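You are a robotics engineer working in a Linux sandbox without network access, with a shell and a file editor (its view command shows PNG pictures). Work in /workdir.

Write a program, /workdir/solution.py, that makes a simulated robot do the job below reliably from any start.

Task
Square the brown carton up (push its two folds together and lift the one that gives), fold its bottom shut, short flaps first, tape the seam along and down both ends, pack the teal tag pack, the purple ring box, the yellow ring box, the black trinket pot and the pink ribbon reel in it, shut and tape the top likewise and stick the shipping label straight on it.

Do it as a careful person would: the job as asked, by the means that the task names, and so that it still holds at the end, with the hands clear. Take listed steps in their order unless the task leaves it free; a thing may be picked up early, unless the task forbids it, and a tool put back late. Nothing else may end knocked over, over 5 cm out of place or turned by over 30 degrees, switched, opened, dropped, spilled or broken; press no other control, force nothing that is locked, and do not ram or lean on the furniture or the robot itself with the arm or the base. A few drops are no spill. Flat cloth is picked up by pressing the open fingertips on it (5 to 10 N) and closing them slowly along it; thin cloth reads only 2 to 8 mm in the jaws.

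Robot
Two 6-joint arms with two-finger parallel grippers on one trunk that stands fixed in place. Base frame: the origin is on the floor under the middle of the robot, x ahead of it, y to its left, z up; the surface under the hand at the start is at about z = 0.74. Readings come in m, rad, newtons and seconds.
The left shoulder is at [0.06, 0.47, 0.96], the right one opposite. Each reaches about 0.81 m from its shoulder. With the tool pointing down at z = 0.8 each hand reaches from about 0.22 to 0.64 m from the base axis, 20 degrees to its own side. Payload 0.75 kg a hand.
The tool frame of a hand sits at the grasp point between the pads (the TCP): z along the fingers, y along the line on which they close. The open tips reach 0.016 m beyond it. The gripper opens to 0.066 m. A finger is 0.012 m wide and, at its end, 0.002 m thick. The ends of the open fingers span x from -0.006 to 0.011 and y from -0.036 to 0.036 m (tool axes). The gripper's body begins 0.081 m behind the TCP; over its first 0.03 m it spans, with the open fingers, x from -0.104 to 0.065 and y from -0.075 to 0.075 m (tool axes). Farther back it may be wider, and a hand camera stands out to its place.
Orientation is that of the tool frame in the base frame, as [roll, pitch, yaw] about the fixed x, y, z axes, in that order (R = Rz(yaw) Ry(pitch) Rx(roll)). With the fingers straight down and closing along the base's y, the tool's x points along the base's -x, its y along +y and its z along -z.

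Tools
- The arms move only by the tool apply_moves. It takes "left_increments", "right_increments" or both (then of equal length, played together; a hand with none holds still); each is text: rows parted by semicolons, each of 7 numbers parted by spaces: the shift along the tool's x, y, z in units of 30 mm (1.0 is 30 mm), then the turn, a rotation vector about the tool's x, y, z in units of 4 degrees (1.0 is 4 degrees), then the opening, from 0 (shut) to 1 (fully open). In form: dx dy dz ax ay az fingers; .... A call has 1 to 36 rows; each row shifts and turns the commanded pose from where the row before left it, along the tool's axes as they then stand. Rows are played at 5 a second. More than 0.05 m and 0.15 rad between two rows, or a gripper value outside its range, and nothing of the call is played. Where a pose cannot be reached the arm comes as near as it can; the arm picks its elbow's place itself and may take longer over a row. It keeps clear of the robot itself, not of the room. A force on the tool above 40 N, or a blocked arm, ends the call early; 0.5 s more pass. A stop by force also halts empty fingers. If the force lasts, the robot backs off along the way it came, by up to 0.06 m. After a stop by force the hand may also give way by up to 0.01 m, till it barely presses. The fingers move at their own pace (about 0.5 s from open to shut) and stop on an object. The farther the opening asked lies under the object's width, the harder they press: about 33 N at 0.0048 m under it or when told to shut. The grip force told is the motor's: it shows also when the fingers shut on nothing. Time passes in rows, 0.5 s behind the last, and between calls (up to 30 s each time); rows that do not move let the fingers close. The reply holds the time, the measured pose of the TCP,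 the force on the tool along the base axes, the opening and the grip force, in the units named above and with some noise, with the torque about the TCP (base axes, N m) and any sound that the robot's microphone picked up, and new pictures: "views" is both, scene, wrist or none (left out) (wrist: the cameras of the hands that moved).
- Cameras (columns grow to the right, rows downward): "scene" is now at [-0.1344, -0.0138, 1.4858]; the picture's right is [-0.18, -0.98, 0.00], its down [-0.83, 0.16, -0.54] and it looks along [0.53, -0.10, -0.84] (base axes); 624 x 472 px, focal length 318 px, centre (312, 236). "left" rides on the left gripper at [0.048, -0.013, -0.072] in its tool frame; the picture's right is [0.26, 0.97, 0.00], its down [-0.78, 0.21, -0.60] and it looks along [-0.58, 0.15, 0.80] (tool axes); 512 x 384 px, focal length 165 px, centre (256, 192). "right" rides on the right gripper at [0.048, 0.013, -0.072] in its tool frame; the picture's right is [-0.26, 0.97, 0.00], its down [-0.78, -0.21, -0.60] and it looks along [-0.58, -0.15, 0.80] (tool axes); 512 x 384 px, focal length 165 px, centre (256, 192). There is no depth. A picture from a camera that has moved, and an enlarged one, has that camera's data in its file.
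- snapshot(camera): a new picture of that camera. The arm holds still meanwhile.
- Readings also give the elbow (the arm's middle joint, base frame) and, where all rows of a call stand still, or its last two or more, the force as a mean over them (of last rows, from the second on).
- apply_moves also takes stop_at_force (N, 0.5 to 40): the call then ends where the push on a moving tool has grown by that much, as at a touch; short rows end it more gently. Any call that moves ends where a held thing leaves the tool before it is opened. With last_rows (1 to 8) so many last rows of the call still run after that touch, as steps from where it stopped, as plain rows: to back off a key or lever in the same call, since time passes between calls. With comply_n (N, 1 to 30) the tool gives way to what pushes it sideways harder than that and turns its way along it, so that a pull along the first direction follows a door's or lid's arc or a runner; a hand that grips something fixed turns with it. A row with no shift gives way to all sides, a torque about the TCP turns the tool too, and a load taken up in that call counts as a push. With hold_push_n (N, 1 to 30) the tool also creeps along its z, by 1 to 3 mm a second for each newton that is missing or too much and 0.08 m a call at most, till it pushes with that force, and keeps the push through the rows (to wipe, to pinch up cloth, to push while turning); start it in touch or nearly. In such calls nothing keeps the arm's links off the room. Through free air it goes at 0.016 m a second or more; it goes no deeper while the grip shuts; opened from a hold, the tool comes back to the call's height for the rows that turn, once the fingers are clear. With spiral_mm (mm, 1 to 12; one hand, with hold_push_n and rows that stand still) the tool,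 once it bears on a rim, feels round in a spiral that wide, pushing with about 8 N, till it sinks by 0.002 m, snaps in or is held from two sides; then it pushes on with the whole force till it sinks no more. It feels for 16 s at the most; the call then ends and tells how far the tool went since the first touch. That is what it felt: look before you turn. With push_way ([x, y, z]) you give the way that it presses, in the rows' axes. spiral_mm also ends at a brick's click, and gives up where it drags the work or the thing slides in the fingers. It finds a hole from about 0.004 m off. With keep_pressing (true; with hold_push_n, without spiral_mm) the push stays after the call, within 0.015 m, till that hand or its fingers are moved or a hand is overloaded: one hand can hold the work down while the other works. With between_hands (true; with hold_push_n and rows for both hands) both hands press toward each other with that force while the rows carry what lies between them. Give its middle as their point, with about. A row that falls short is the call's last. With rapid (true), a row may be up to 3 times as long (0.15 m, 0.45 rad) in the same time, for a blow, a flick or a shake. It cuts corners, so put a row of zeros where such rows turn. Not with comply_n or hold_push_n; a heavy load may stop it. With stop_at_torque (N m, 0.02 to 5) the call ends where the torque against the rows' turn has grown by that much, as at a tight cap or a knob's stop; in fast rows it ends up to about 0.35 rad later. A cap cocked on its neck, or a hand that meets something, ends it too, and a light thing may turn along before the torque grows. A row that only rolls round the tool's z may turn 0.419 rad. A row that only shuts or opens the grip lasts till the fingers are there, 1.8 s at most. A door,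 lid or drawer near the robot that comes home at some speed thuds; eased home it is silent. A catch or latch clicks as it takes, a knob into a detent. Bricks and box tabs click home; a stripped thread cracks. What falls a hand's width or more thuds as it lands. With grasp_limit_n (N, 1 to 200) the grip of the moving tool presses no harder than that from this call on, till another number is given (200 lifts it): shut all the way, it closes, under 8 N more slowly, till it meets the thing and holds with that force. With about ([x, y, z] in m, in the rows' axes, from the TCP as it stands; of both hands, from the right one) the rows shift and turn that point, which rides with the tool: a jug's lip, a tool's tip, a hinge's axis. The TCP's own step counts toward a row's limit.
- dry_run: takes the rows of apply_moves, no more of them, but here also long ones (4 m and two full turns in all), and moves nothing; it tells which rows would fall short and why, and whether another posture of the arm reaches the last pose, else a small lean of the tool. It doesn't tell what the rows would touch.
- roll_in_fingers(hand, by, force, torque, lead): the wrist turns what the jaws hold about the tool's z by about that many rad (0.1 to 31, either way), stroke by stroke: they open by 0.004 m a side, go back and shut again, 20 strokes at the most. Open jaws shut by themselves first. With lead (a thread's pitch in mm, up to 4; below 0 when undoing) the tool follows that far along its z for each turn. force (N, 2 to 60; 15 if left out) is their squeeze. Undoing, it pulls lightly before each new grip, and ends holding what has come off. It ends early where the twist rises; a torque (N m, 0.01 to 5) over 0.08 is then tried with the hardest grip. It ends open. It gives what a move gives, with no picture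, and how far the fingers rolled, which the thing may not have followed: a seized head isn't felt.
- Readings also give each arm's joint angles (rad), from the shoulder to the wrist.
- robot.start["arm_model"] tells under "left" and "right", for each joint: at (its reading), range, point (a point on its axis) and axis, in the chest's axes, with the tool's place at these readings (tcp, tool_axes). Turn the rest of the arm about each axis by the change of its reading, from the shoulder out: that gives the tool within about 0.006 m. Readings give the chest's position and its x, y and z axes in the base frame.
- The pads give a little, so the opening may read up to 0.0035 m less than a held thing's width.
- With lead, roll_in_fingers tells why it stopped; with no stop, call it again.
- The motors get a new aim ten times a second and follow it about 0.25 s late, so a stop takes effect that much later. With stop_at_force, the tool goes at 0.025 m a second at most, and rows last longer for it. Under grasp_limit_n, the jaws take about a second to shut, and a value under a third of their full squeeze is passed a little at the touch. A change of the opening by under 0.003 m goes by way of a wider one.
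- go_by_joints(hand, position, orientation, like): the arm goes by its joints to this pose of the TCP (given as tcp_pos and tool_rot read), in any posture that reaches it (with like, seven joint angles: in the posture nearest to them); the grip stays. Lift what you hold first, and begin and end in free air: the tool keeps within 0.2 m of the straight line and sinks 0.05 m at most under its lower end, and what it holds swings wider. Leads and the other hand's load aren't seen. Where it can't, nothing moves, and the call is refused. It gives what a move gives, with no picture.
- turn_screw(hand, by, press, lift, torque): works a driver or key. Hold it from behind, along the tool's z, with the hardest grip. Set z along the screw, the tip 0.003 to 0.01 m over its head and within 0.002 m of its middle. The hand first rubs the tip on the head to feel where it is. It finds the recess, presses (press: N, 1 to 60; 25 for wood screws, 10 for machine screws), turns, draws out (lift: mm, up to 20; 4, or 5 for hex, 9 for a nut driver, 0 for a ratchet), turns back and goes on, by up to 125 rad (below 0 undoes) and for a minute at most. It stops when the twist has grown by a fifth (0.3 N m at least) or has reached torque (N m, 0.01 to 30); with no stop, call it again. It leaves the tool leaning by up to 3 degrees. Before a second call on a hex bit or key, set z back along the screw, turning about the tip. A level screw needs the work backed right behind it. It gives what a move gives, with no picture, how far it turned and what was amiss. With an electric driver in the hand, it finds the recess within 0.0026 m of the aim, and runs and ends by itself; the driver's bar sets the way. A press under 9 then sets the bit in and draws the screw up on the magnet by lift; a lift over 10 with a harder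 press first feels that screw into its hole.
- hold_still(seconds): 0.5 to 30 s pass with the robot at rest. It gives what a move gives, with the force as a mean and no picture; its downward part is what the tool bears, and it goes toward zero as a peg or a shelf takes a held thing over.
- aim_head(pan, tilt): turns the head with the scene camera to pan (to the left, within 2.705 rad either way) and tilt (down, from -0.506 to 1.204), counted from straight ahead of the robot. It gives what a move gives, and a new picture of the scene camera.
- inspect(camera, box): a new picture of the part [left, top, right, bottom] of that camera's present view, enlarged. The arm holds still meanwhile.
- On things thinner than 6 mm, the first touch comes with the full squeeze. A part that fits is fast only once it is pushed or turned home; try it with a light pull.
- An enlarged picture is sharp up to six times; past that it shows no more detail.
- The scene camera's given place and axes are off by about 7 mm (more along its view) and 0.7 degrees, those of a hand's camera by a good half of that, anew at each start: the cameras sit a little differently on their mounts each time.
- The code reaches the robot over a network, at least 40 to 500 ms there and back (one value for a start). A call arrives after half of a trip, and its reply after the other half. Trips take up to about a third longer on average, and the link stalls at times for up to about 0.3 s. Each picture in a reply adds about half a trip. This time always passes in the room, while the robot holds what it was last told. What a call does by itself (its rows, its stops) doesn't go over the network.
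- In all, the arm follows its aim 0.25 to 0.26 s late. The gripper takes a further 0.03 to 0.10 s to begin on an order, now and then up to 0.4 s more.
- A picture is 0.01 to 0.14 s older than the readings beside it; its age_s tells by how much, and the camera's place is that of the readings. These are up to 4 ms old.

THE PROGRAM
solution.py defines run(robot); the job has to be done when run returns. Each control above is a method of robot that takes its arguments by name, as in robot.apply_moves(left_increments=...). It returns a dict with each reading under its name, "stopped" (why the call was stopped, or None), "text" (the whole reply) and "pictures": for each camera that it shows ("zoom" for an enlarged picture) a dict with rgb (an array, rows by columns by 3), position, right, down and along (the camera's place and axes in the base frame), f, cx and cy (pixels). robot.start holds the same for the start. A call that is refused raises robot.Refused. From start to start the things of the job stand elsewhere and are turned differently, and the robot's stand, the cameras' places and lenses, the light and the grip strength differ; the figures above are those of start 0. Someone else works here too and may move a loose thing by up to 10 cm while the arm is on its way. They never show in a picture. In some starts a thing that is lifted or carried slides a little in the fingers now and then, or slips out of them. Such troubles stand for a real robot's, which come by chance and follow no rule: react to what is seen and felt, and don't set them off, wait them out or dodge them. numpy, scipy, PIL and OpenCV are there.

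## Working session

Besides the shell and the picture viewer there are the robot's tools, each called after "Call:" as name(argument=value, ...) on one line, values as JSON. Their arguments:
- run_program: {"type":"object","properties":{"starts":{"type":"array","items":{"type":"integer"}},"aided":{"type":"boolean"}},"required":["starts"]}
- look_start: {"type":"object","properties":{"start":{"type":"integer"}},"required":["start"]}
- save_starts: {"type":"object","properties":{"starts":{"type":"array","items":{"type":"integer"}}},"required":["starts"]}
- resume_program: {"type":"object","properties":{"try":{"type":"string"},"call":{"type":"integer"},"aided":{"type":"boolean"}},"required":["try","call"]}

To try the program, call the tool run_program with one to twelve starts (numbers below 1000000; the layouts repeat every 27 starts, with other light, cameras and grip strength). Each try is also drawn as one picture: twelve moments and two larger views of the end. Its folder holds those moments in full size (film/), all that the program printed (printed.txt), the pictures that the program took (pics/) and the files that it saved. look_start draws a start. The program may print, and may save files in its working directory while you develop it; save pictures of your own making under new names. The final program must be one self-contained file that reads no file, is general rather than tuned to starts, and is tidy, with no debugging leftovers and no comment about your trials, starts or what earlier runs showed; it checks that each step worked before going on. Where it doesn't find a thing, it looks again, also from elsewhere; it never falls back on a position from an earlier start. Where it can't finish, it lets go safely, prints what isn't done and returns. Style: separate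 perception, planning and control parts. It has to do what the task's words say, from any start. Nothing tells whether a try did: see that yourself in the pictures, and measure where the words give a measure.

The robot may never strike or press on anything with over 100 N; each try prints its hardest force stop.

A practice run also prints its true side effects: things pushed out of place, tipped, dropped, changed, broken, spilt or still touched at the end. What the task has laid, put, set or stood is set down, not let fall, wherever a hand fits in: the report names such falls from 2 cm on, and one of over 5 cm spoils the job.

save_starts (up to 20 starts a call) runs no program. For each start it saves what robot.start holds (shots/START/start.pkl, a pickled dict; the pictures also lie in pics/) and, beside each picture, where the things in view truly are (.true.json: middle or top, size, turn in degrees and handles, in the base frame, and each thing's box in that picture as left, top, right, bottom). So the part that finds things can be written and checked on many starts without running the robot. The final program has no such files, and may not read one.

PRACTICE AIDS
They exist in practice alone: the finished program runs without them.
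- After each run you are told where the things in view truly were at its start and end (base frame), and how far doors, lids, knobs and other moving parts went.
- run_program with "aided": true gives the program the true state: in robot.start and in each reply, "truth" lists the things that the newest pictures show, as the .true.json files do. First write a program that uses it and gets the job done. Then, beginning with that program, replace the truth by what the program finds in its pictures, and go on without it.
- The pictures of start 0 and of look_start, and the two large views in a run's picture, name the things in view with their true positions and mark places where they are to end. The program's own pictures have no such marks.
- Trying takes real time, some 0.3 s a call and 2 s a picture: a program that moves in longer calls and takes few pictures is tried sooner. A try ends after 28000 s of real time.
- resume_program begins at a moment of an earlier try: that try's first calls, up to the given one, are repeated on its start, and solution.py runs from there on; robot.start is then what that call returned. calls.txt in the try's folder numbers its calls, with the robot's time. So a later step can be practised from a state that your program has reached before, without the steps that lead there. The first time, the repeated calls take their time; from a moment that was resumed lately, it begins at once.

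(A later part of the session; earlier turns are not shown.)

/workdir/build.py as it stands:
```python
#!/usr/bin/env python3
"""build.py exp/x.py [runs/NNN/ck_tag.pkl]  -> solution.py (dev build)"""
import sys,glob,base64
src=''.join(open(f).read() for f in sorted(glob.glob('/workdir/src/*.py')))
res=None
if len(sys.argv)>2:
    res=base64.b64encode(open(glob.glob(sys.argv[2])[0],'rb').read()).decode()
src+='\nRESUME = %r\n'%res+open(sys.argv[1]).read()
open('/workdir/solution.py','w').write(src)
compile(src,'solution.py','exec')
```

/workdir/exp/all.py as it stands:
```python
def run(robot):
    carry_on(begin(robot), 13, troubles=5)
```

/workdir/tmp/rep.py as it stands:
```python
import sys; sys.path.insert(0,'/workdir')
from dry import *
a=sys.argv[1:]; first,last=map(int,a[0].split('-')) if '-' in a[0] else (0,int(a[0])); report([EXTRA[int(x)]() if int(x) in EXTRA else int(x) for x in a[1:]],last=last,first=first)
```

Call:
resume_program(try="090_start27", call=37, aided=true)

```text
start 27: the program ran to its end; ended at 77 s after 30 calls; force stops 0; side effects: none; picture: runs/092_start27/film.png
truly, at the start (base frame, m): brown carton middle [0.386, -0.152, 0.742], turned -96.0 degrees; teal tag pack middle [0.49, 0.112, 0.76], turned -90.0 degrees; brown carton inside top [0.346, -0.148, 0.818], turned -96.0 degrees; purple ring box middle [0.319, 0.162, 0.768], turned -90.0 degrees; yellow ring box middle [0.319, 0.062, 0.768], turned -90.0 degrees; black trinket pot middle [0.406, 0.162, 0.771], turned -90.0 degrees; pink ribbon reel middle [0.406, 0.062, 0.761], turned -90.0 degrees; shipping label middle [0.627, 0.111, 0.815], turned -84.0 degrees; black work board middle [0.404, 0.112, 0.744], turned -90.0 degrees; brown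 carton left wall middle [0.389, -0.117, 0.748], turned to 2.0 degrees (shut 90.0, open 0.0); brown carton back wall middle [0.37, -0.301, 0.751], turned to 178.0 degrees (shut 90.0, open 0.0); brown carton front bottom flap middle [0.302, -0.143, 0.742], turned to 0.0 degrees (shut 90.0, open 0.0); brown carton left bottom flap middle [0.31, -0.109, 0.748], turned to 0.0 degrees (shut 90.0, open 0.0); brown carton back bottom flap middle [0.286, -0.292, 0.751], turned to 0.0 degrees (shut 90.0, open 0.0); brown carton front top flap middle [0.469, -0.161, 0.742], turned to 0.0 degrees (shut 90.0, open 0.0); brown carton left top flap middle [0.469, -0.126, 0.748], turned to 0.0 degrees (shut 90.0, open 0.0)
truly, at the end (base frame, m): brown carton middle [0.441, -0.136, 0.742], turned -87.0 degrees; teal tag pack middle [0.49, 0.112, 0.76], turned -90.0 degrees; brown carton inside top [0.401, -0.138, 0.818], turned -87.0 degrees; purple ring box middle [0.319, 0.162, 0.768], turned -90.0 degrees; yellow ring box middle [0.319, 0.062, 0.768], turned -90.0 degrees; black trinket pot middle [0.406, 0.162, 0.771], turned -90.0 degrees; pink ribbon reel middle [0.406, 0.062, 0.761], turned -90.0 degrees; shipping label middle [0.627, 0.111, 0.815], turned -84.0 degrees; brown carton left wall middle [0.439, -0.101, 0.748], turned to 2.0 degrees (shut 90.0, open 0.0); brown carton back wall middle [0.448, -0.286, 0.751], turned to 178.0 degrees (shut 90.0, open 0.0); brown carton left top flap middle [0.519, -0.097, 0.748], turned to 0.0 degrees (shut 90.0, open 0.0); brown carton left bottom flap middle [0.359, -0.105, 0.748], turned to 0.0 degrees (shut 90.0, open 0.0); brown carton back bottom flap middle [0.364, -0.29, 0.751], turned to 0.0 degrees (shut 90.0, open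 0.0); brown carton back top flap middle [0.532, -0.282, 0.751], turned to 0.0 degrees (shut 90.0, open 0.0); brown carton front top flap middle [0.525, -0.132, 0.742], turned to 0.1 degrees (shut 90.0, open 0.0); brown carton front bottom flap middle [0.357, -0.14, 0.742], turned to 0.1 degrees (shut 90.0, open 0.0)
truly, parts that move: brown carton left wall turns from 90 (shut) to 0 (open) degrees: 2 at the start, 2 to 2 on the way, 2 at the end; brown carton back wall turns from 90 (shut) to 0 (open) degrees: 178 at the start, 178 to 178 on the way, 178 at the end; brown carton front bottom flap turns from 90 (shut) to 0 (open) degrees: 0 at the start, 0 to 0.1 on the way, 0.1 at the end; brown carton left bottom flap turns from 90 (shut) to 0 (open) degrees: 0 at the start, 0 to 0 on the way, 0 at the end; brown carton back bottom flap turns from 90 (shut) to 0 (open) degrees: 0 at the start, 0 to 0 on the way, 0 at the end; brown carton front top flap turns from 90 (shut) to 0 (open) degrees: 0 at the start, 0 to 0.1 on the way, 0.1 at the end; brown carton left top flap turns from 90 (shut) to 0 (open) degrees: 0 at the start, 0 to 0 on the way, 0 at the end; brown carton right bottom flap turns from 90 (shut) to 0 (open) degrees: -0 at the start, -0 to -0 on the way, -0 at the end
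```

```bash
cd /workdir && grep -v TEXT runs/092_start27/log.txt | grep -v "^    " | cut -c1-200 | tail -32
```

```text
  SEE lying 0.387 -0.153 -97 sh3 fl [0 0 0 0] q0.67 | err [ 1. -1. -0.] bw=178
  [drag #45] l e[ 2.  1. -3.] F[-2.  5.  4.] w0.2 | r e[ 1. -0.  0.] F[0. 0. 2.] w0.0 lw=2 bw=178
  [drag #46] l e[4. 0. 3.] F[-1.  4.  5.] w0.2 | r e[ 0. -1.  2.] F[-3. -4. 14.] w0.0 lw=2 bw=178
  [drag #47] l e[ 4. -0.  3.] F[-2.  3. 11.] w0.2 | r e[-0. -1.  0.] F[4. 1. 1.] w0.0 lw=2 bw=178
  [drag #48] l e[4. 0. 3.] F[-2.  4. 14.] w0.2 | r e[-1. -0.  0.] F[3. 2. 3.] w0.0 lw=2 bw=178
  [drag #49] l e[4. 1. 2.] F[-0.  2. 16.] w0.2 | r e[-1. -1. -0.] F[ 4. -1.  7.] w0.0 lw=2 bw=178
  [drag #50] l e[-2. -2.  1.] F[-6.  8. 17.] w0.2 | r e[-8. -3. -1.] F[-15. -11.  28.] w0.0 lw=2 bw=178
  [drag #51] l e[-2. -3.  3.] F[-6.  6. 16.] w0.2 | r e[-9. -3. -0.] F[-16. -10.  29.] w0.0 lw=2 bw=178
  [drag #52] l e[-3. -3.  1.] F[-7.  8. 17.] w0.2 | r e[-10.  -4.  -1.] F[-16. -10.  28.] w0.0 lw=2 bw=178
  [drag #53] l e[-4. -5.  3.] F[-5.  6. 17.] w0.2 | r e[-10.  -5.  -1.] F[-15. -11.  27.] w0.0 lw=2 bw=178
  [drag #54] l e[-3. -4.  3.] F[-7.  8. 18.] w0.2 | r e[-9. -5. -1.] F[-15. -12.  28.] w0.0 lw=2 bw=178
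  [drag #55] l e[-4. -5.  2.] F[-7.  8. 18.] w0.2 | r e[-6. -6. -0.] F[-15. -10.  26.] w0.0 lw=2 bw=178
  [drag #56] l e[-5. -6.  2.] F[-7.  7. 17.] w0.2 | r e[-6. -7. -0.] F[-14. -10.  26.] w0.0 lw=2 bw=178
  [drag #57] l e[-5. -6.  2.] F[-7.  7. 17.] w0.2 | r e[-5. -7. -0.] F[-14. -11.  26.] w0.0 lw=2 bw=178
  [drag #58] l e[-5. -6.  2.] F[-5.  6. 17.] w0.2 | r e[-5. -7. -1.] F[-13. -10.  25.] w0.0 lw=2 bw=178
  short [array([ 9.,  7., -1.]), array([5., 6., 0.])]
  [drag #59] l e[-8. -8.  2.] F[-1. -2. 14.] w0.2 | r e[-5. -9. -0.] F[-13. -12.  24.] w0.0 lw=2 bw=178
  [drag #60] l e[-11.  -9.   2.] F[-1. -4. 14.] w0.2 | r e[ -3. -10.  -0.] F[-12. -11.  23.] w0.0 lw=2 bw=178
  [drag #61] l e[-11.  -9.   2.] F[-1. -3. 14.] w0.2 | r e[-2. -9.  0.] F[-12. -11.  23.] w0.0 lw=2 bw=178
  short [array([ 6.,  4., -1.]), array([-3.,  2., -0.])]
  [drag #62] l e[-16. -14.   3.] F[-7.  4. 14.] w0.2 | r e[  1. -12.   0.] F[-1. -6. 14.] w0.0 lw=2 bw=178
  [drag #63] l e[-15. -13.   3.] F[-7.  3. 14.] w0.2 | r e[ -0. -11.  -0.] F[-1. -6. 14.] w0.0 lw=2 bw=178
  short [array([ 5.,  3., -1.]), array([-2.,  2., -0.])]
  [drag #64] l e[-9. -8.  3.] F[ 1. -5. 12.] w0.2 | r e[ 0. -7. -1.] F[ 2. -3. 10.] w0.0 lw=2 bw=178
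  [drag #65] l e[-1. -2.  3.] F[ 4. -7. 10.] w0.2 | r e[ 1. -3.  0.] F[4. 1. 7.] w0.0 lw=2 bw=178
  [drag #66] l e[-1. -2.  2.] F[ 4. -7.  9.] w0.2 | r e[ 2. -3.  0.] F[3. 1. 9.] w0.0 lw=2 bw=178
  [dragged] l e[-1. -2.  2.] F[ 4. -7.  9.] w0.2 | r e[ 2. -3.  0.] F[3. 1. 9.] w0.0 lw=2 bw=178
  touch {'left': (2.2), 'right': (2.6)} {'left': (-0.06, 28), 'right': (0.11, 15)}
calibration 1685 [155 138  86 148 138 164 139 144  52 133  77 156  97  28  30] 0.0007 0.9
```

```bash
cd /workdir && ./build.py exp/all.py && (timeout 280 python3 tmp/rep.py 13 0 21 22 2>&1 | tail -12 | cut -c1-200); ./final.py && wc -l solution.py && cp solution.py tmp/final_093.py && cp -r src tmp/src_093
```

```text
crease_short_flaps:upri hands 0.008 line436 starts [0, 21, 22]
stick_label/take_label:upri l feeder 0.000 finger line913 starts [21, 0, 22]
squeeze:lyin l goods 0.009 cube line296 starts [22, 21]
tape/take_gun:upen r q4 0.021  starts [21, 22]
tape/put_gun_back:upen r q4 0.026  starts [21, 22]
slide_good:upri l feeder 0.011 finger line774 starts [21]
move_good/take:upri l goods 0.009 finger line818 starts [21]
move_good/take:upri l feeder 0.007 finger line818 starts [22, 21]
tape/take_gun:upri r q4 0.021  starts [21, 22]
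tape/put_gun_back:upri r q4 0.026  starts [21, 22]
drag:lyin CARTON card 0.000  starts [22]
slide_good:upri l span 0.011  starts [22]
undefined set()
used once ['__add__', '__matmul__', '__repr__']
2579 lines; longest 165 [1028, 1029, 1032, 1219, 1879, 1881, 1924, 1931, 2063, 2078, 2294, 2308, 2551]
2579 solution.py
```

Call:
run_program(starts=[54,55,56,57,58,59,60,61,62,63,64,65])

```text
start 54: the program ran to its end; ended at 818 s after 411 calls; force stops 6, the hardest at 47 N; side effects: none; picture: runs/093_start54/film.png
truly, at the start (base frame, m): brown carton middle [0.386, -0.152, 0.742], turned -96.0 degrees; teal tag pack middle [0.49, 0.112, 0.76], turned -90.0 degrees; brown carton inside top [0.346, -0.148, 0.818], turned -96.0 degrees; purple ring box middle [0.319, 0.162, 0.768], turned -90.0 degrees; yellow ring box middle [0.319, 0.062, 0.768], turned -90.0 degrees; black trinket pot middle [0.406, 0.162, 0.771], turned -90.0 degrees; pink ribbon reel middle [0.406, 0.062, 0.761], turned -90.0 degrees; shipping label middle [0.627, 0.111, 0.815], turned -84.0 degrees; brown carton back wall middle [0.37, -0.301, 0.751], turned to 178.0 degrees (shut 90.0, open 0.0); brown carton back bottom flap middle [0.286, -0.292, 0.751], turned to 0.0 degrees (shut 90.0, open 0.0); brown carton left wall middle [0.389, -0.117, 0.748], turned to 2.0 degrees (shut 90.0, open 0.0); brown carton front bottom flap middle [0.302, -0.143, 0.742], turned to 0.0 degrees (shut 90.0, open 0.0); brown carton left bottom flap middle [0.31, -0.109, 0.748], turned to 0.0 degrees (shut 90.0, open 0.0); brown carton back top flap middle [0.453, -0.31, 0.751], turned to 0.0 degrees (shut 90.0, open 0.0); brown carton front top flap middle [0.469, -0.161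, 0.742], turned to 0.0 degrees (shut 90.0, open 0.0); brown carton left top flap middle [0.469, -0.126, 0.748], turned to 0.0 degrees (shut 90.0, open 0.0)
truly, at the end (base frame, m): brown carton middle [0.385, 0.006, 0.861], turned -169.0 degrees; teal tag pack middle [0.488, 0.133, 0.76], turned -86.0 degrees; brown carton inside top [0.399, -0.07, 0.901], turned -169.0 degrees; purple ring box middle [0.314, 0.172, 0.768], turned -86.0 degrees; yellow ring box middle [0.322, 0.072, 0.768], turned -86.0 degrees; black trinket pot middle [0.401, 0.178, 0.771], turned -86.0 degrees; pink ribbon reel middle [0.408, 0.078, 0.761], turned -86.0 degrees; shipping label middle [0.627, 0.111, 0.815], turned -84.0 degrees; red tape gun middle [0.498, -0.559, 0.769], turned 9.0 degrees; brown carton back wall middle [0.411, -0.146, 0.861], turned to 91.0 degrees (shut 90.0, open 0.0)
truly, parts that move: brown carton back wall turns from 90 (shut) to 0 (open) degrees: 178 at the start, 45 to 178 on the way, 91 at the end; brown carton back bottom flap turns from 90 (shut) to 0 (open) degrees: 0 at the start, -96.8 to 90.3 on the way, 90.3 at the end; brown carton left wall turns from 90 (shut) to 0 (open) degrees: 2 at the start, 2 to 135 on the way, 89 at the end; brown carton front bottom flap turns from 90 (shut) to 0 (open) degrees: 0 at the start, -72.1 to 90.7 on the way, 90.3 at the end; brown carton left bottom flap turns from 90 (shut) to 0 (open) degrees: 0 at the start, -43.5 to 122.4 on the way, 90 at the end; brown carton back top flap turns from 90 (shut) to 0 (open) degrees: 0 at the start, -17.7 to 3.7 on the way, -7.6 at the end; brown carton front top flap turns from 90 (shut) to 0 (open) degrees: 0 at the start, 0 to 11 on the way, 8 at the end; brown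 carton left top flap turns from 90 (shut) to 0 (open) degrees: 0 at the start, -1.4 to 1.4 on the way, 1.2 at the end
Trying again, as a move ended early: stopped in row 4 (right hand): the force on the tool passed its limit at 40 N (the readings are from after the stop); the commanded pose is now the measured one.
Trying again, as a move ended early: stopped in row 14 (right hand): the held thing left the tool; the commanded pose is now the measured one.
Trying again, as a move ended early: stopped in row 29 (left hand): the force on the tool passed its limit at 41 N (the readings are from after the stop) (hand on the other arm); the commanded pose is now the measured one.
Trying again, as a move ended early: stopped in row 6 (right hand): the force on the tool passed its limit at 40 N (the readings are from after the stop); the commanded pose is now the measured one.
Trying again, as the carton is not to be seen.
Trying again, as a move ended early: stopped in row 6 (right hand): the force on the tool passed its limit at 40 N (the readings are from after the stop); the commanded pose is now the measured one.
Trying again, as a move ended early: stopped in row 6 (right hand): the force on the tool passed its limit at 40 N (the readings are from after the stop); the commanded pose is now the measured one.
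Trying again, as a move ended early: stopped in row 29 (left hand): the force on the tool passed its limit at 47 N (the readings are from after the stop) (hand on the other arm); the commanded pose is now the measured one.
Trying again, as the carton is not to be seen.
Not done: open the top; pack the teal tag pack; pack the purple ring box; pack the yellow ring box; pack the black trinket pot; pack the pink ribbon reel; shut and tape the top; stick the label on; put the tape gun back.

start 55: the program ran to its end; ended at 1302 s after 707 calls; force stops 0; side effects: none; picture: runs/093_start55/film.png
truly, at the start (base frame, m): brown carton middle [0.441, -0.111, 0.742], turned -62.0 degrees; teal tag pack middle [0.533, 0.158, 0.76], turned -90.0 degrees; brown carton inside top [0.406, -0.13, 0.818], turned -62.0 degrees; purple ring box middle [0.362, 0.207, 0.768], turned -90.0 degrees; yellow ring box middle [0.362, 0.107, 0.768], turned -90.0 degrees; black trinket pot middle [0.449, 0.208, 0.771], turned -90.0 degrees; pink ribbon reel middle [0.449, 0.108, 0.761], turned -90.0 degrees; shipping label middle [0.657, 0.11, 0.815], turned -68.0 degrees; brown carton left bottom flap middle [0.354, -0.118, 0.748], turned to 0.0 degrees (shut 90.0, open 0.0); brown carton front bottom flap middle [0.367, -0.151, 0.742], turned to 0.0 degrees (shut 90.0, open 0.0); brown carton left wall middle [0.424, -0.08, 0.748], turned to 2.0 degrees (shut 90.0, open 0.0); black work board middle [0.447, 0.158, 0.744], turned -90.0 degrees; brown carton back bottom flap middle [0.437, -0.283, 0.751], turned to 0.0 degrees (shut 90.0, open 0.0); brown carton left top flap middle [0.495, -0.043, 0.748], turned to 0.0 degrees (shut 90.0, open 0.0); brown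 carton front top flap middle [0.515, -0.072, 0.742], turned to 0.0 degrees (shut 90.0, open 0.0); brown carton back wall middle [0.511, -0.244, 0.751], turned to 178.0 degrees (shut 90.0, open 0.0)
truly, at the end (base frame, m): brown carton middle [0.373, -0.033, 0.787], turned -5.0 degrees; brown carton inside top [0.366, -0.109, 0.748], turned -5.0 degrees; pink ribbon reel middle [0.406, -0.151, 0.76], turned -95.0 degrees; shipping label middle [0.367, -0.08, 0.835], turned -95.0 degrees; brown carton back wall middle [0.365, -0.186, 0.787], turned to 92.5 degrees (shut 90.0, open 0.0); red tape gun middle [0.531, -0.438, 0.769], turned -4.0 degrees; brown carton back top flap middle [0.369, -0.148, 0.833], turned to 90.0 degrees (shut 90.0, open 0.0)
truly, parts that move: brown carton left bottom flap turns from 90 (shut) to 0 (open) degrees: 0 at the start, -44.8 to 120.2 on the way, 89.7 at the end; brown carton front bottom flap turns from 90 (shut) to 0 (open) degrees: 0 at the start, -68.8 to 90.5 on the way, 90 at the end; brown carton left wall turns from 90 (shut) to 0 (open) degrees: 2 at the start, 2 to 135 on the way, 87.5 at the end; brown carton back bottom flap turns from 90 (shut) to 0 (open) degrees: 0 at the start, -95 to 90.3 on the way, 90 at the end; brown carton left top flap turns from 90 (shut) to 0 (open) degrees: 0 at the start, -56.1 to 117.7 on the way, 89.9 at the end; brown carton front top flap turns from 90 (shut) to 0 (open) degrees: 0 at the start, -96.9 to 90.3 on the way, 90.3 at the end; brown carton back wall turns from 90 (shut) to 0 (open) degrees: 178 at the start, 45 to 178 on the way, 92.5 at the end; brown carton back top flap turns from 90 (shut) to 0 (open) degrees: 0 at the start, -97.8 to 90.3 on the way, 90 at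 the end
The label lies 1 degrees askew, 4 mm from its spot.
The carton is packed, taped and labelled.

start 56: the program ran to its end; ended at 1369 s after 677 calls; force stops 0; side effects: none; picture: runs/093_start56/film.png
truly, at the start (base frame, m): teal tag pack middle [0.377, 0.068, 0.76], turned 177.0 degrees; brown carton inside top [0.423, -0.145, 0.818], turned -116.0 degrees; purple ring box middle [0.435, 0.236, 0.768], turned 177.0 degrees; yellow ring box middle [0.335, 0.241, 0.768], turned 177.0 degrees; black trinket pot middle [0.431, 0.149, 0.771], turned 177.0 degrees; pink ribbon reel middle [0.331, 0.154, 0.761], turned 177.0 degrees; shipping label middle [0.59, 0.075, 0.815], turned -90.0 degrees; black work board middle [0.381, 0.154, 0.744], turned 177.0 degrees; brown carton front bottom flap middle [0.383, -0.126, 0.742], turned to 0.0 degrees (shut 90.0, open 0.0); brown carton left bottom flap middle [0.402, -0.096, 0.748], turned to 0.0 degrees (shut 90.0, open 0.0); brown carton back bottom flap middle [0.317, -0.261, 0.751], turned to 0.0 degrees (shut 90.0, open 0.0); brown carton left wall middle [0.474, -0.131, 0.748], turned to 2.0 degrees (shut 90.0, open 0.0); brown carton back wall middle [0.393, -0.297, 0.751], turned to 178.0 degrees (shut 90.0, open 0.0); brown carton left top flap middle [0.545, -0.166, 0.748], turned to 0.0 degrees (shut 90.0, open 0.0); brown carton front top flap middle [0.534, -0.199, 0.742], turned to 0.0 degrees (shut 90.0, open 0.0); brown carton back top flap middle [0.468, -0.334, 0.751], turned to 0.0 degrees (shut 90.0, open 0.0)
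truly, at the end (base frame, m): brown carton middle [0.382, -0.018, 0.787], turned -5.0 degrees; brown carton inside top [0.376, -0.095, 0.748], turned -5.0 degrees; pink ribbon reel middle [0.417, -0.135, 0.76], turned 172.0 degrees; shipping label middle [0.38, -0.066, 0.835], turned -93.0 degrees; red tape gun middle [0.486, -0.506, 0.769], turned -7.0 degrees; brown carton back wall middle [0.376, -0.172, 0.787], turned to 92.6 degrees (shut 90.0, open 0.0)
truly, parts that move: brown carton front bottom flap turns from 90 (shut) to 0 (open) degrees: 0 at the start, -67.4 to 90.7 on the way, 90 at the end; brown carton left bottom flap turns from 90 (shut) to 0 (open) degrees: 0 at the start, -47.3 to 118.6 on the way, 89.7 at the end; brown carton back bottom flap turns from 90 (shut) to 0 (open) degrees: 0 at the start, -97.2 to 90.3 on the way, 90 at the end; brown carton left wall turns from 90 (shut) to 0 (open) degrees: 2 at the start, 2 to 135 on the way, 87.4 at the end; brown carton back wall turns from 90 (shut) to 0 (open) degrees: 178 at the start, 45 to 178 on the way, 92.6 at the end; brown carton left top flap turns from 90 (shut) to 0 (open) degrees: 0 at the start, -56.5 to 115.8 on the way, 89.9 at the end; brown carton front top flap turns from 90 (shut) to 0 (open) degrees: 0 at the start, -103.8 to 90.6 on the way, 90.3 at the end; brown carton back top flap turns from 90 (shut) to 0 (open) degrees: 0 at the start, -97.3 to 90.3 on the way, 89.9 at the end
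The label lies 4 degrees askew, 4 mm from its spot.
The carton is packed, taped and labelled.

start 57: the program ran to its end; ended at 953 s after 446 calls; force stops 0; side effects: none; picture: runs/093_start57/film.png
truly, at the start (base frame, m): brown carton middle [0.469, -0.17, 0.742], turned -78.0 degrees; teal tag pack middle [0.344, 0.036, 0.76], turned -179.0 degrees; brown carton inside top [0.43, -0.178, 0.818], turned -78.0 degrees; purple ring box middle [0.39, 0.208, 0.768], turned -179.0 degrees; yellow ring box middle [0.29, 0.206, 0.768], turned -179.0 degrees; black trinket pot middle [0.392, 0.121, 0.771], turned -179.0 degrees; pink ribbon reel middle [0.292, 0.119, 0.761], turned -179.0 degrees; shipping label middle [0.584, 0.111, 0.815], turned -96.0 degrees; brown carton left bottom flap middle [0.383, -0.152, 0.748], turned to 0.0 degrees (shut 90.0, open 0.0); brown carton front bottom flap middle [0.387, -0.187, 0.742], turned to 0.0 degrees (shut 90.0, open 0.0); black work board middle [0.342, 0.122, 0.744], turned -179.0 degrees; brown carton back bottom flap middle [0.418, -0.334, 0.751], turned to 0.0 degrees (shut 90.0, open 0.0); brown carton left wall middle [0.461, -0.135, 0.748], turned to 2.0 degrees (shut 90.0, open 0.0); brown carton back wall middle [0.5, -0.316, 0.751], turned to 178.0 degrees (shut 90.0, open 0.0); brown carton left top flap middle [0.54, -0.119, 0.748], turned to 0.0 degrees (shut 90.0, open 0.0); brown carton front top flap middle [0.551, -0.152, 0.742], turned to 0.0 degrees (shut 90.0, open 0.0)
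truly, at the end (base frame, m): brown carton middle [0.366, -0.214, 0.787], turned 0.0 degrees; teal tag pack middle [0.367, -0.265, 0.756], turned -90.0 degrees; brown carton inside top [0.366, -0.291, 0.748], turned 0.0 degrees; purple ring box middle [0.329, -0.05, 0.76], turned 95.0 degrees; yellow ring box middle [0.315, -0.061, 0.8], turned -176.0 degrees; black trinket pot middle [0.392, 0.125, 0.771], turned -180.0 degrees; pink ribbon reel middle [0.293, 0.124, 0.761], turned -179.0 degrees; shipping label middle [0.584, 0.111, 0.815], turned -96.0 degrees; brown carton back top flap middle [0.372, -0.398, 0.857], turned to -53.9 degrees (shut 90.0, open 0.0); brown carton left top flap middle [0.24, -0.291, 0.864], turned to -26.5 degrees (shut 90.0, open 0.0); brown carton back wall middle [0.372, -0.367, 0.788], turned to 92.3 degrees (shut 90.0, open 0.0); brown carton left wall middle [0.257, -0.291, 0.788], turned to 87.7 degrees (shut 90.0, open 0.0); brown carton left bottom flap middle [0.295, -0.29, 0.746], turned to 89.8 degrees (shut 90.0, open 0.0); brown carton back bottom flap middle [0.372, -0.329, 0.742], turned to 89.6 degrees (shut 90.0, open 0.0); red tape gun middle [0.474, -0.511, 0.769], turned 4.0 degrees; brown carton right top flap middle [0.502, -0.289, 0.861], turned to -33.9 degrees (shut 90.0, open 0.0)
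truly, parts that move: brown carton left bottom flap turns from 90 (shut) to 0 (open) degrees: 0 at the start, -46 to 122.1 on the way, 89.8 at the end; brown carton front bottom flap turns from 90 (shut) to 0 (open) degrees: 0 at the start, -67.4 to 90.4 on the way, 90.1 at the end; brown carton back bottom flap turns from 90 (shut) to 0 (open) degrees: 0 at the start, -98.5 to 90.3 on the way, 89.6 at the end; brown carton left wall turns from 90 (shut) to 0 (open) degrees: 2 at the start, 2 to 135 on the way, 87.7 at the end; brown carton back wall turns from 90 (shut) to 0 (open) degrees: 178 at the start, 45 to 178 on the way, 92.3 at the end; brown carton left top flap turns from 90 (shut) to 0 (open) degrees: 0 at the start, -55.2 to 0.1 on the way, -26.5 at the end; brown carton front top flap turns from 90 (shut) to 0 (open) degrees: 0 at the start, -98.8 to 9.8 on the way, -54.4 at the end; brown carton back top flap turns from 90 (shut) to 0 (open) degrees: 0 at the start, -97.7 to 2.5 on the way, -53.9 at the end
Trying again, as the purple ring box is no longer where it was seen.
Trying again, as a move ended early: stopped in row 2 (left hand): the held thing left the tool; the commanded pose is now the measured one.
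Trying again, as the purple ring box is no longer where it was seen.
Trying again, as the purple ring box is no longer where it was seen.
Trying again, as the purple ring box is no longer where it was seen.
Trying again, as the purple ring box is no longer where it was seen.
Trying again, as the purple ring box is no longer where it was seen.
Not done: pack the purple ring box; pack the yellow ring box; pack the black trinket pot; pack the pink ribbon reel; shut and tape the top; stick the label on; put the tape gun back.

start 58: the program ran to its end; ended at 1235 s after 683 calls; force stops 0; side effects: none; picture: runs/093_start58/film.png
truly, at the start (base frame, m): brown carton middle [0.434, -0.064, 0.742], turned -61.0 degrees; teal tag pack middle [0.496, 0.208, 0.76], turned -91.0 degrees; brown carton inside top [0.4, -0.083, 0.818], turned -61.0 degrees; purple ring box middle [0.326, 0.261, 0.768], turned -91.0 degrees; yellow ring box middle [0.324, 0.161, 0.768], turned -91.0 degrees; black trinket pot middle [0.413, 0.26, 0.771], turned -91.0 degrees; pink ribbon reel middle [0.411, 0.16, 0.761], turned -91.0 degrees; shipping label middle [0.644, 0.182, 0.815], turned -69.0 degrees; black work board middle [0.41, 0.21, 0.744], turned -91.0 degrees; brown carton left bottom flap middle [0.347, -0.072, 0.748], turned to 0.0 degrees (shut 90.0, open 0.0); brown carton front bottom flap middle [0.361, -0.105, 0.742], turned to 0.0 degrees (shut 90.0, open 0.0); brown carton left wall middle [0.417, -0.033, 0.748], turned to 2.0 degrees (shut 90.0, open 0.0); brown carton left top flap middle [0.487, 0.006, 0.748], turned to 0.0 degrees (shut 90.0, open 0.0); brown carton back bottom flap middle [0.435, -0.236, 0.751], turned to 0.0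 degrees (shut 90.0, open 0.0); brown carton front top flap middle [0.507, -0.023, 0.742], turned to 0.0 degrees (shut 90.0, open 0.0); brown carton back wall middle [0.508, -0.194, 0.751], turned to 178.0 degrees (shut 90.0, open 0.0)
truly, at the end (base frame, m): brown carton middle [0.387, -0.03, 0.787], turned -5.0 degrees; shipping label middle [0.383, -0.077, 0.835], turned -94.0 degrees; red tape gun middle [0.476, -0.439, 0.769], turned 0.0 degrees; brown carton back wall middle [0.38, -0.183, 0.787], turned to 92.5 degrees (shut 90.0, open 0.0)
truly, parts that move: brown carton left bottom flap turns from 90 (shut) to 0 (open) degrees: 0 at the start, -43.6 to 117.8 on the way, 89.7 at the end; brown carton front bottom flap turns from 90 (shut) to 0 (open) degrees: 0 at the start, -71.3 to 90.5 on the way, 90 at the end; brown carton left wall turns from 90 (shut) to 0 (open) degrees: 2 at the start, 2 to 135 on the way, 87.5 at the end; brown carton left top flap turns from 90 (shut) to 0 (open) degrees: 0 at the start, -59.3 to 118 on the way, 90 at the end; brown carton back bottom flap turns from 90 (shut) to 0 (open) degrees: 0 at the start, -96.2 to 90.3 on the way, 90 at the end; brown carton front top flap turns from 90 (shut) to 0 (open) degrees: 0 at the start, -103 to 90.4 on the way, 90.3 at the end; brown carton back wall turns from 90 (shut) to 0 (open) degrees: 178 at the start, 45 to 178 on the way, 92.5 at the end; brown carton back top flap turns from 90 (shut) to 0 (open) degrees: 0 at the start, -98.2 to 90.3 on the way, 89.9 at the end
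The label lies 1 degrees askew, 3 mm from its spot.
The carton is packed, taped and labelled.

start 59: the program ran to its end; ended at 1362 s after 739 calls; force stops 0; side effects: none; picture: runs/093_start59/film.png
truly, at the start (base frame, m): brown carton middle [0.475, -0.043, 0.742], turned -119.0 degrees; teal tag pack middle [0.49, 0.212, 0.76], turned -90.0 degrees; brown carton inside top [0.441, -0.024, 0.818], turned -119.0 degrees; purple ring box middle [0.319, 0.262, 0.768], turned -90.0 degrees; yellow ring box middle [0.319, 0.162, 0.768], turned -90.0 degrees; black trinket pot middle [0.406, 0.262, 0.771], turned -90.0 degrees; pink ribbon reel middle [0.406, 0.162, 0.761], turned -90.0 degrees; shipping label middle [0.597, 0.226, 0.815], turned -97.0 degrees; black work board middle [0.404, 0.212, 0.744], turned -90.0 degrees; yellow t-shirt middle [0.585, 0.4, 0.773]; brown carton back bottom flap middle [0.33, -0.134, 0.751], turned to 0.0 degrees (shut 90.0, open 0.0); label feeder middle [0.623, 0.223, 0.777], turned -97.0 degrees; brown carton front bottom flap middle [0.402, -0.003, 0.742], turned to 0.0 degrees (shut 90.0, open 0.0); brown carton left bottom flap middle [0.422, 0.026, 0.748], turned to 0.0 degrees (shut 90.0, open 0.0); brown carton back wall middle [0.404, -0.174, 0.751], turned to 178.0 degrees (shut 90.0, open 0.0); brown carton left wall middle [0.492, -0.012, 0.748], turned to 2.0 degrees (shut 90.0, open 0.0)
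truly, at the end (base frame, m): brown carton middle [0.379, -0.016, 0.787], turned -5.0 degrees; brown carton inside top [0.373, -0.092, 0.748], turned -5.0 degrees; pink ribbon reel middle [0.416, -0.13, 0.76], turned -96.0 degrees; shipping label middle [0.378, -0.064, 0.835], turned -95.0 degrees; red tape gun middle [0.483, -0.44, 0.769], turned 1.0 degrees; brown carton back wall middle [0.373, -0.169, 0.787], turned to 92.6 degrees (shut 90.0, open 0.0)
truly, parts that move: brown carton back bottom flap turns from 90 (shut) to 0 (open) degrees: 0 at the start, -96.6 to 90.3 on the way, 90 at the end; brown carton front bottom flap turns from 90 (shut) to 0 (open) degrees: 0 at the start, -68.8 to 90.5 on the way, 90 at the end; brown carton left bottom flap turns from 90 (shut) to 0 (open) degrees: 0 at the start, -44.9 to 121 on the way, 89.7 at the end; brown carton back wall turns from 90 (shut) to 0 (open) degrees: 178 at the start, 45 to 178 on the way, 92.6 at the end; brown carton left wall turns from 90 (shut) to 0 (open) degrees: 2 at the start, 2 to 135 on the way, 87.4 at the end; brown carton back top flap turns from 90 (shut) to 0 (open) degrees: 0 at the start, -96.9 to 90.3 on the way, 90.1 at the end; brown carton front top flap turns from 90 (shut) to 0 (open) degrees: 0 at the start, -100.4 to 90.4 on the way, 90.3 at the end; brown carton right bottom flap turns from 90 (shut) to 0 (open) degrees: -0 at the start, -0 to 127.3 on the way, 89.7 at the end
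Trying again, as the teal tag pack is no longer where it was seen.
The label lies 0 degrees askew, 1 mm from its spot.
The carton is packed, taped and labelled.

start 60: the program ran to its end; ended at 1342 s after 692 calls; force stops 0; side effects: none; picture: runs/093_start60/film.png
truly, at the start (base frame, m): brown carton middle [0.469, -0.1, 0.742], turned -80.0 degrees; teal tag pack middle [0.54, 0.162, 0.76], turned -90.0 degrees; brown carton inside top [0.43, -0.107, 0.818], turned -80.0 degrees; purple ring box middle [0.369, 0.212, 0.768], turned -90.0 degrees; yellow ring box middle [0.369, 0.112, 0.768], turned -90.0 degrees; black trinket pot middle [0.456, 0.212, 0.771], turned -90.0 degrees; pink ribbon reel middle [0.456, 0.112, 0.761], turned -90.0 degrees; shipping label middle [0.663, 0.187, 0.815], turned -96.0 degrees; brown carton left bottom flap middle [0.384, -0.079, 0.748], turned to 0.0 degrees (shut 90.0, open 0.0); brown carton front bottom flap middle [0.387, -0.114, 0.742], turned to 0.0 degrees (shut 90.0, open 0.0); black work board middle [0.454, 0.162, 0.744], turned -90.0 degrees; brown carton left wall middle [0.463, -0.065, 0.748], turned to 2.0 degrees (shut 90.0, open 0.0); brown carton back bottom flap middle [0.413, -0.262, 0.751], turned to 0.0 degrees (shut 90.0, open 0.0); brown carton left top flap middle [0.542, -0.051, 0.748], turned to 0.0 degrees (shut 90.0, open 0.0); brown carton back wall middle [0.495, -0.247, 0.751], turned to 178.0 degrees (shut 90.0, open 0.0); brown carton front top flap middle [0.552, -0.085, 0.742], turned to 0.0 degrees (shut 90.0, open 0.0)
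truly, at the end (base frame, m): brown carton middle [0.387, -0.027, 0.787], turned -5.0 degrees; brown carton inside top [0.38, -0.103, 0.748], turned -5.0 degrees; pink ribbon reel middle [0.423, -0.146, 0.76], turned -94.0 degrees; shipping label middle [0.383, -0.073, 0.835], turned -94.0 degrees; red tape gun middle [0.52, -0.492, 0.769], turned 0.0 degrees; brown carton back wall middle [0.38, -0.18, 0.787], turned to 92.6 degrees (shut 90.0, open 0.0); brown carton back top flap middle [0.384, -0.142, 0.833], turned to 89.9 degrees (shut 90.0, open 0.0)
truly, parts that move: brown carton left bottom flap turns from 90 (shut) to 0 (open) degrees: 0 at the start, -42.7 to 124.1 on the way, 89.7 at the end; brown carton front bottom flap turns from 90 (shut) to 0 (open) degrees: 0 at the start, -68.4 to 90.6 on the way, 90 at the end; brown carton left wall turns from 90 (shut) to 0 (open) degrees: 2 at the start, 2 to 135 on the way, 87.4 at the end; brown carton back bottom flap turns from 90 (shut) to 0 (open) degrees: 0 at the start, -97.9 to 90.4 on the way, 90 at the end; brown carton left top flap turns from 90 (shut) to 0 (open) degrees: 0 at the start, -57.2 to 120.1 on the way, 90 at the end; brown carton back wall turns from 90 (shut) to 0 (open) degrees: 178 at the start, 45 to 178 on the way, 92.6 at the end; brown carton front top flap turns from 90 (shut) to 0 (open) degrees: 0 at the start, -102.4 to 90.4 on the way, 90.3 at the end; brown carton back top flap turns from 90 (shut) to 0 (open) degrees: 0 at the start, -99.8 to 90.3 on the way, 89.9 at the end
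Trying again, as the black trinket pot is no longer where it was seen.
The label lies 3 degrees askew, 3 mm from its spot.
The carton is packed, taped and labelled.

start 61: the program ran to its end; ended at 1513 s after 663 calls; force stops 0; side effects: none; picture: runs/093_start61/film.png
truly, at the start (base frame, m): brown carton middle [0.419, -0.051, 0.742], turned -85.0 degrees; teal tag pack middle [0.54, 0.212, 0.76], turned -90.0 degrees; brown carton inside top [0.379, -0.055, 0.818], turned -85.0 degrees; purple ring box middle [0.369, 0.262, 0.768], turned -90.0 degrees; yellow ring box middle [0.369, 0.162, 0.768], turned -90.0 degrees; black trinket pot middle [0.456, 0.262, 0.771], turned -90.0 degrees; pink ribbon reel middle [0.456, 0.162, 0.761], turned -90.0 degrees; shipping label middle [0.66, 0.194, 0.815], turned -89.0 degrees; brown carton left bottom flap middle [0.336, -0.023, 0.748], turned to 0.0 degrees (shut 90.0, open 0.0); brown carton front bottom flap middle [0.335, -0.058, 0.742], turned to 0.0 degrees (shut 90.0, open 0.0); brown carton left wall middle [0.416, -0.016, 0.748], turned to 2.0 degrees (shut 90.0, open 0.0); brown carton back bottom flap middle [0.347, -0.208, 0.751], turned to 0.0 degrees (shut 90.0, open 0.0); brown carton back wall middle [0.431, -0.201, 0.751], turned to 178.0 degrees (shut 90.0, open 0.0); brown carton left top flap middle [0.496, -0.01, 0.748], turned to 0.0 degrees (shut 90.0, open 0.0); black work board middle [0.454, 0.212, 0.744], turned -90.0 degrees; brown carton front top flap middle [0.503, -0.045, 0.742], turned to 0.0 degrees (shut 90.0, open 0.0)
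truly, at the end (base frame, m): brown carton middle [0.385, -0.024, 0.787], turned -2.0 degrees; brown carton inside top [0.382, -0.101, 0.748], turned -2.0 degrees; pink ribbon reel middle [0.423, -0.138, 0.76], turned -99.0 degrees; shipping label middle [0.384, -0.071, 0.835], turned -91.0 degrees; red tape gun middle [0.534, -0.409, 0.769], turned -2.0 degrees; brown carton back wall middle [0.384, -0.178, 0.787], turned to 91.9 degrees (shut 90.0, open 0.0); brown carton back top flap middle [0.386, -0.139, 0.833], turned to 89.7 degrees (shut 90.0, open 0.0)
truly, parts that move: brown carton left bottom flap turns from 90 (shut) to 0 (open) degrees: 0 at the start, -45.6 to 119.3 on the way, 89.7 at the end; brown carton front bottom flap turns from 90 (shut) to 0 (open) degrees: 0 at the start, -68.7 to 90.7 on the way, 90 at the end; brown carton left wall turns from 90 (shut) to 0 (open) degrees: 2 at the start, 2 to 135 on the way, 88.1 at the end; brown carton back bottom flap turns from 90 (shut) to 0 (open) degrees: 0 at the start, -97.3 to 90.3 on the way, 90 at the end; brown carton back wall turns from 90 (shut) to 0 (open) degrees: 178 at the start, 45 to 178 on the way, 91.9 at the end; brown carton left top flap turns from 90 (shut) to 0 (open) degrees: 0 at the start, -53.7 to 117.9 on the way, 89.9 at the end; brown carton front top flap turns from 90 (shut) to 0 (open) degrees: 0 at the start, -102.7 to 90.5 on the way, 90.2 at the end; brown carton back top flap turns from 90 (shut) to 0 (open) degrees: 0 at the start, -99.8 to 90.3 on the way, 89.7 at the end
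The label lies 1 degrees askew, 1 mm from its spot.
The carton is packed, taped and labelled.

start 62: the program ran to its end; ended at 723 s after 375 calls; force stops 5, the hardest at 44 N; side effects: none; picture: runs/093_start62/film.png
truly, at the start (base frame, m): brown carton middle [0.396, -0.107, 0.742], turned -109.0 degrees; teal tag pack middle [0.486, 0.209, 0.76], turned -91.0 degrees; brown carton inside top [0.359, -0.094, 0.818], turned -109.0 degrees; purple ring box middle [0.316, 0.263, 0.768], turned -91.0 degrees; yellow ring box middle [0.315, 0.163, 0.768], turned -91.0 degrees; black trinket pot middle [0.403, 0.261, 0.771], turned -91.0 degrees; pink ribbon reel middle [0.402, 0.161, 0.761], turned -91.0 degrees; shipping label middle [0.59, 0.169, 0.815], turned -91.0 degrees; brown carton left bottom flap middle [0.332, -0.047, 0.748], turned to 0.0 degrees (shut 90.0, open 0.0); brown carton front bottom flap middle [0.317, -0.079, 0.742], turned to 0.0 degrees (shut 90.0, open 0.0); brown carton left wall middle [0.408, -0.074, 0.748], turned to 2.0 degrees (shut 90.0, open 0.0); brown carton back bottom flap middle [0.268, -0.221, 0.751], turned to 0.0 degrees (shut 90.0, open 0.0); brown carton back wall middle [0.347, -0.248, 0.751], turned to 178.0 degrees (shut 90.0, open 0.0); brown carton left top flap middle [0.483, -0.1, 0.748], turned to 0.0 degrees (shut 90.0, open 0.0); brown carton front top flap middle [0.475, -0.134, 0.742], turned to 0.0 degrees (shut 90.0, open 0.0); brown carton back top flap middle [0.426, -0.276, 0.751], turned to 0.0 degrees (shut 90.0, open 0.0)
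truly, at the end (base frame, m): brown carton middle [0.454, 0.046, 0.861], turned -176.0 degrees; teal tag pack middle [0.486, 0.209, 0.76], turned -91.0 degrees; brown carton inside top [0.46, -0.031, 0.901], turned -176.0 degrees; purple ring box middle [0.316, 0.263, 0.768], turned -91.0 degrees; yellow ring box middle [0.315, 0.163, 0.768], turned -91.0 degrees; black trinket pot middle [0.403, 0.261, 0.771], turned -91.0 degrees; pink ribbon reel middle [0.402, 0.161, 0.761], turned -91.0 degrees; shipping label middle [0.59, 0.169, 0.815], turned -91.0 degrees; red tape gun middle [0.477, -0.445, 0.769], turned 0.0 degrees
truly, parts that move: brown carton left bottom flap turns from 90 (shut) to 0 (open) degrees: 0 at the start, -46.5 to 122.5 on the way, 90 at the end; brown carton front bottom flap turns from 90 (shut) to 0 (open) degrees: 0 at the start, -70.2 to 90.7 on the way, 90.3 at the end; brown carton left wall turns from 90 (shut) to 0 (open) degrees: 2 at the start, 2 to 135 on the way, 88.2 at the end; brown carton back bottom flap turns from 90 (shut) to 0 (open) degrees: 0 at the start, -94.3 to 90.3 on the way, 90.3 at the end; brown carton back wall turns from 90 (shut) to 0 (open) degrees: 178 at the start, 45 to 178 on the way, 91.8 at the end; brown carton left top flap turns from 90 (shut) to 0 (open) degrees: 0 at the start, -1 to 0.9 on the way, 0.9 at the end; brown carton front top flap turns from 90 (shut) to 0 (open) degrees: 0 at the start, 0 to 13 on the way, 6.9 at the end; brown carton back top flap turns from 90 (shut) to 0 (open) degrees: 0 at the start, -19.9 to 2.9 on the way, -8.5 at the end
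Trying again, as a move ended early: stopped in row 29 (left hand): the force on the tool passed its limit at 44 N (the readings are from after the stop) (hand on the other arm); the commanded pose is now the measured one.
Trying again, as a move ended early: stopped in row 7 (right hand): the force on the tool passed its limit at 40 N (the readings are from after the stop); the commanded pose is now the measured one.
Trying again, as a move ended early: stopped in row 6 (right hand): the force on the tool passed its limit at 40 N (the readings are from after the stop); the commanded pose is now the measured one.
Trying again, as the carton is no longer where it was seen.
Trying again, as a move ended early: stopped in row 26 (left hand): the force on the tool passed its limit at 44 N (the readings are from after the stop) (hand on the other arm); the commanded pose is now the measured one.
Trying again, as a move ended early: stopped in row 26 (left hand): the force on the tool passed its limit at 40 N (the readings are from after the stop) (hand on the other arm); the commanded pose is now the measured one.
Trying again, as the carton is not to be seen.
Not done: open the top; pack the teal tag pack; pack the purple ring box; pack the yellow ring box; pack the black trinket pot; pack the pink ribbon reel; shut and tape the top; stick the label on; put the tape gun back.

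start 63: the program ran to its end; ended at 1334 s after 673 calls; force stops 0; side effects: none; picture: runs/093_start63/film.png
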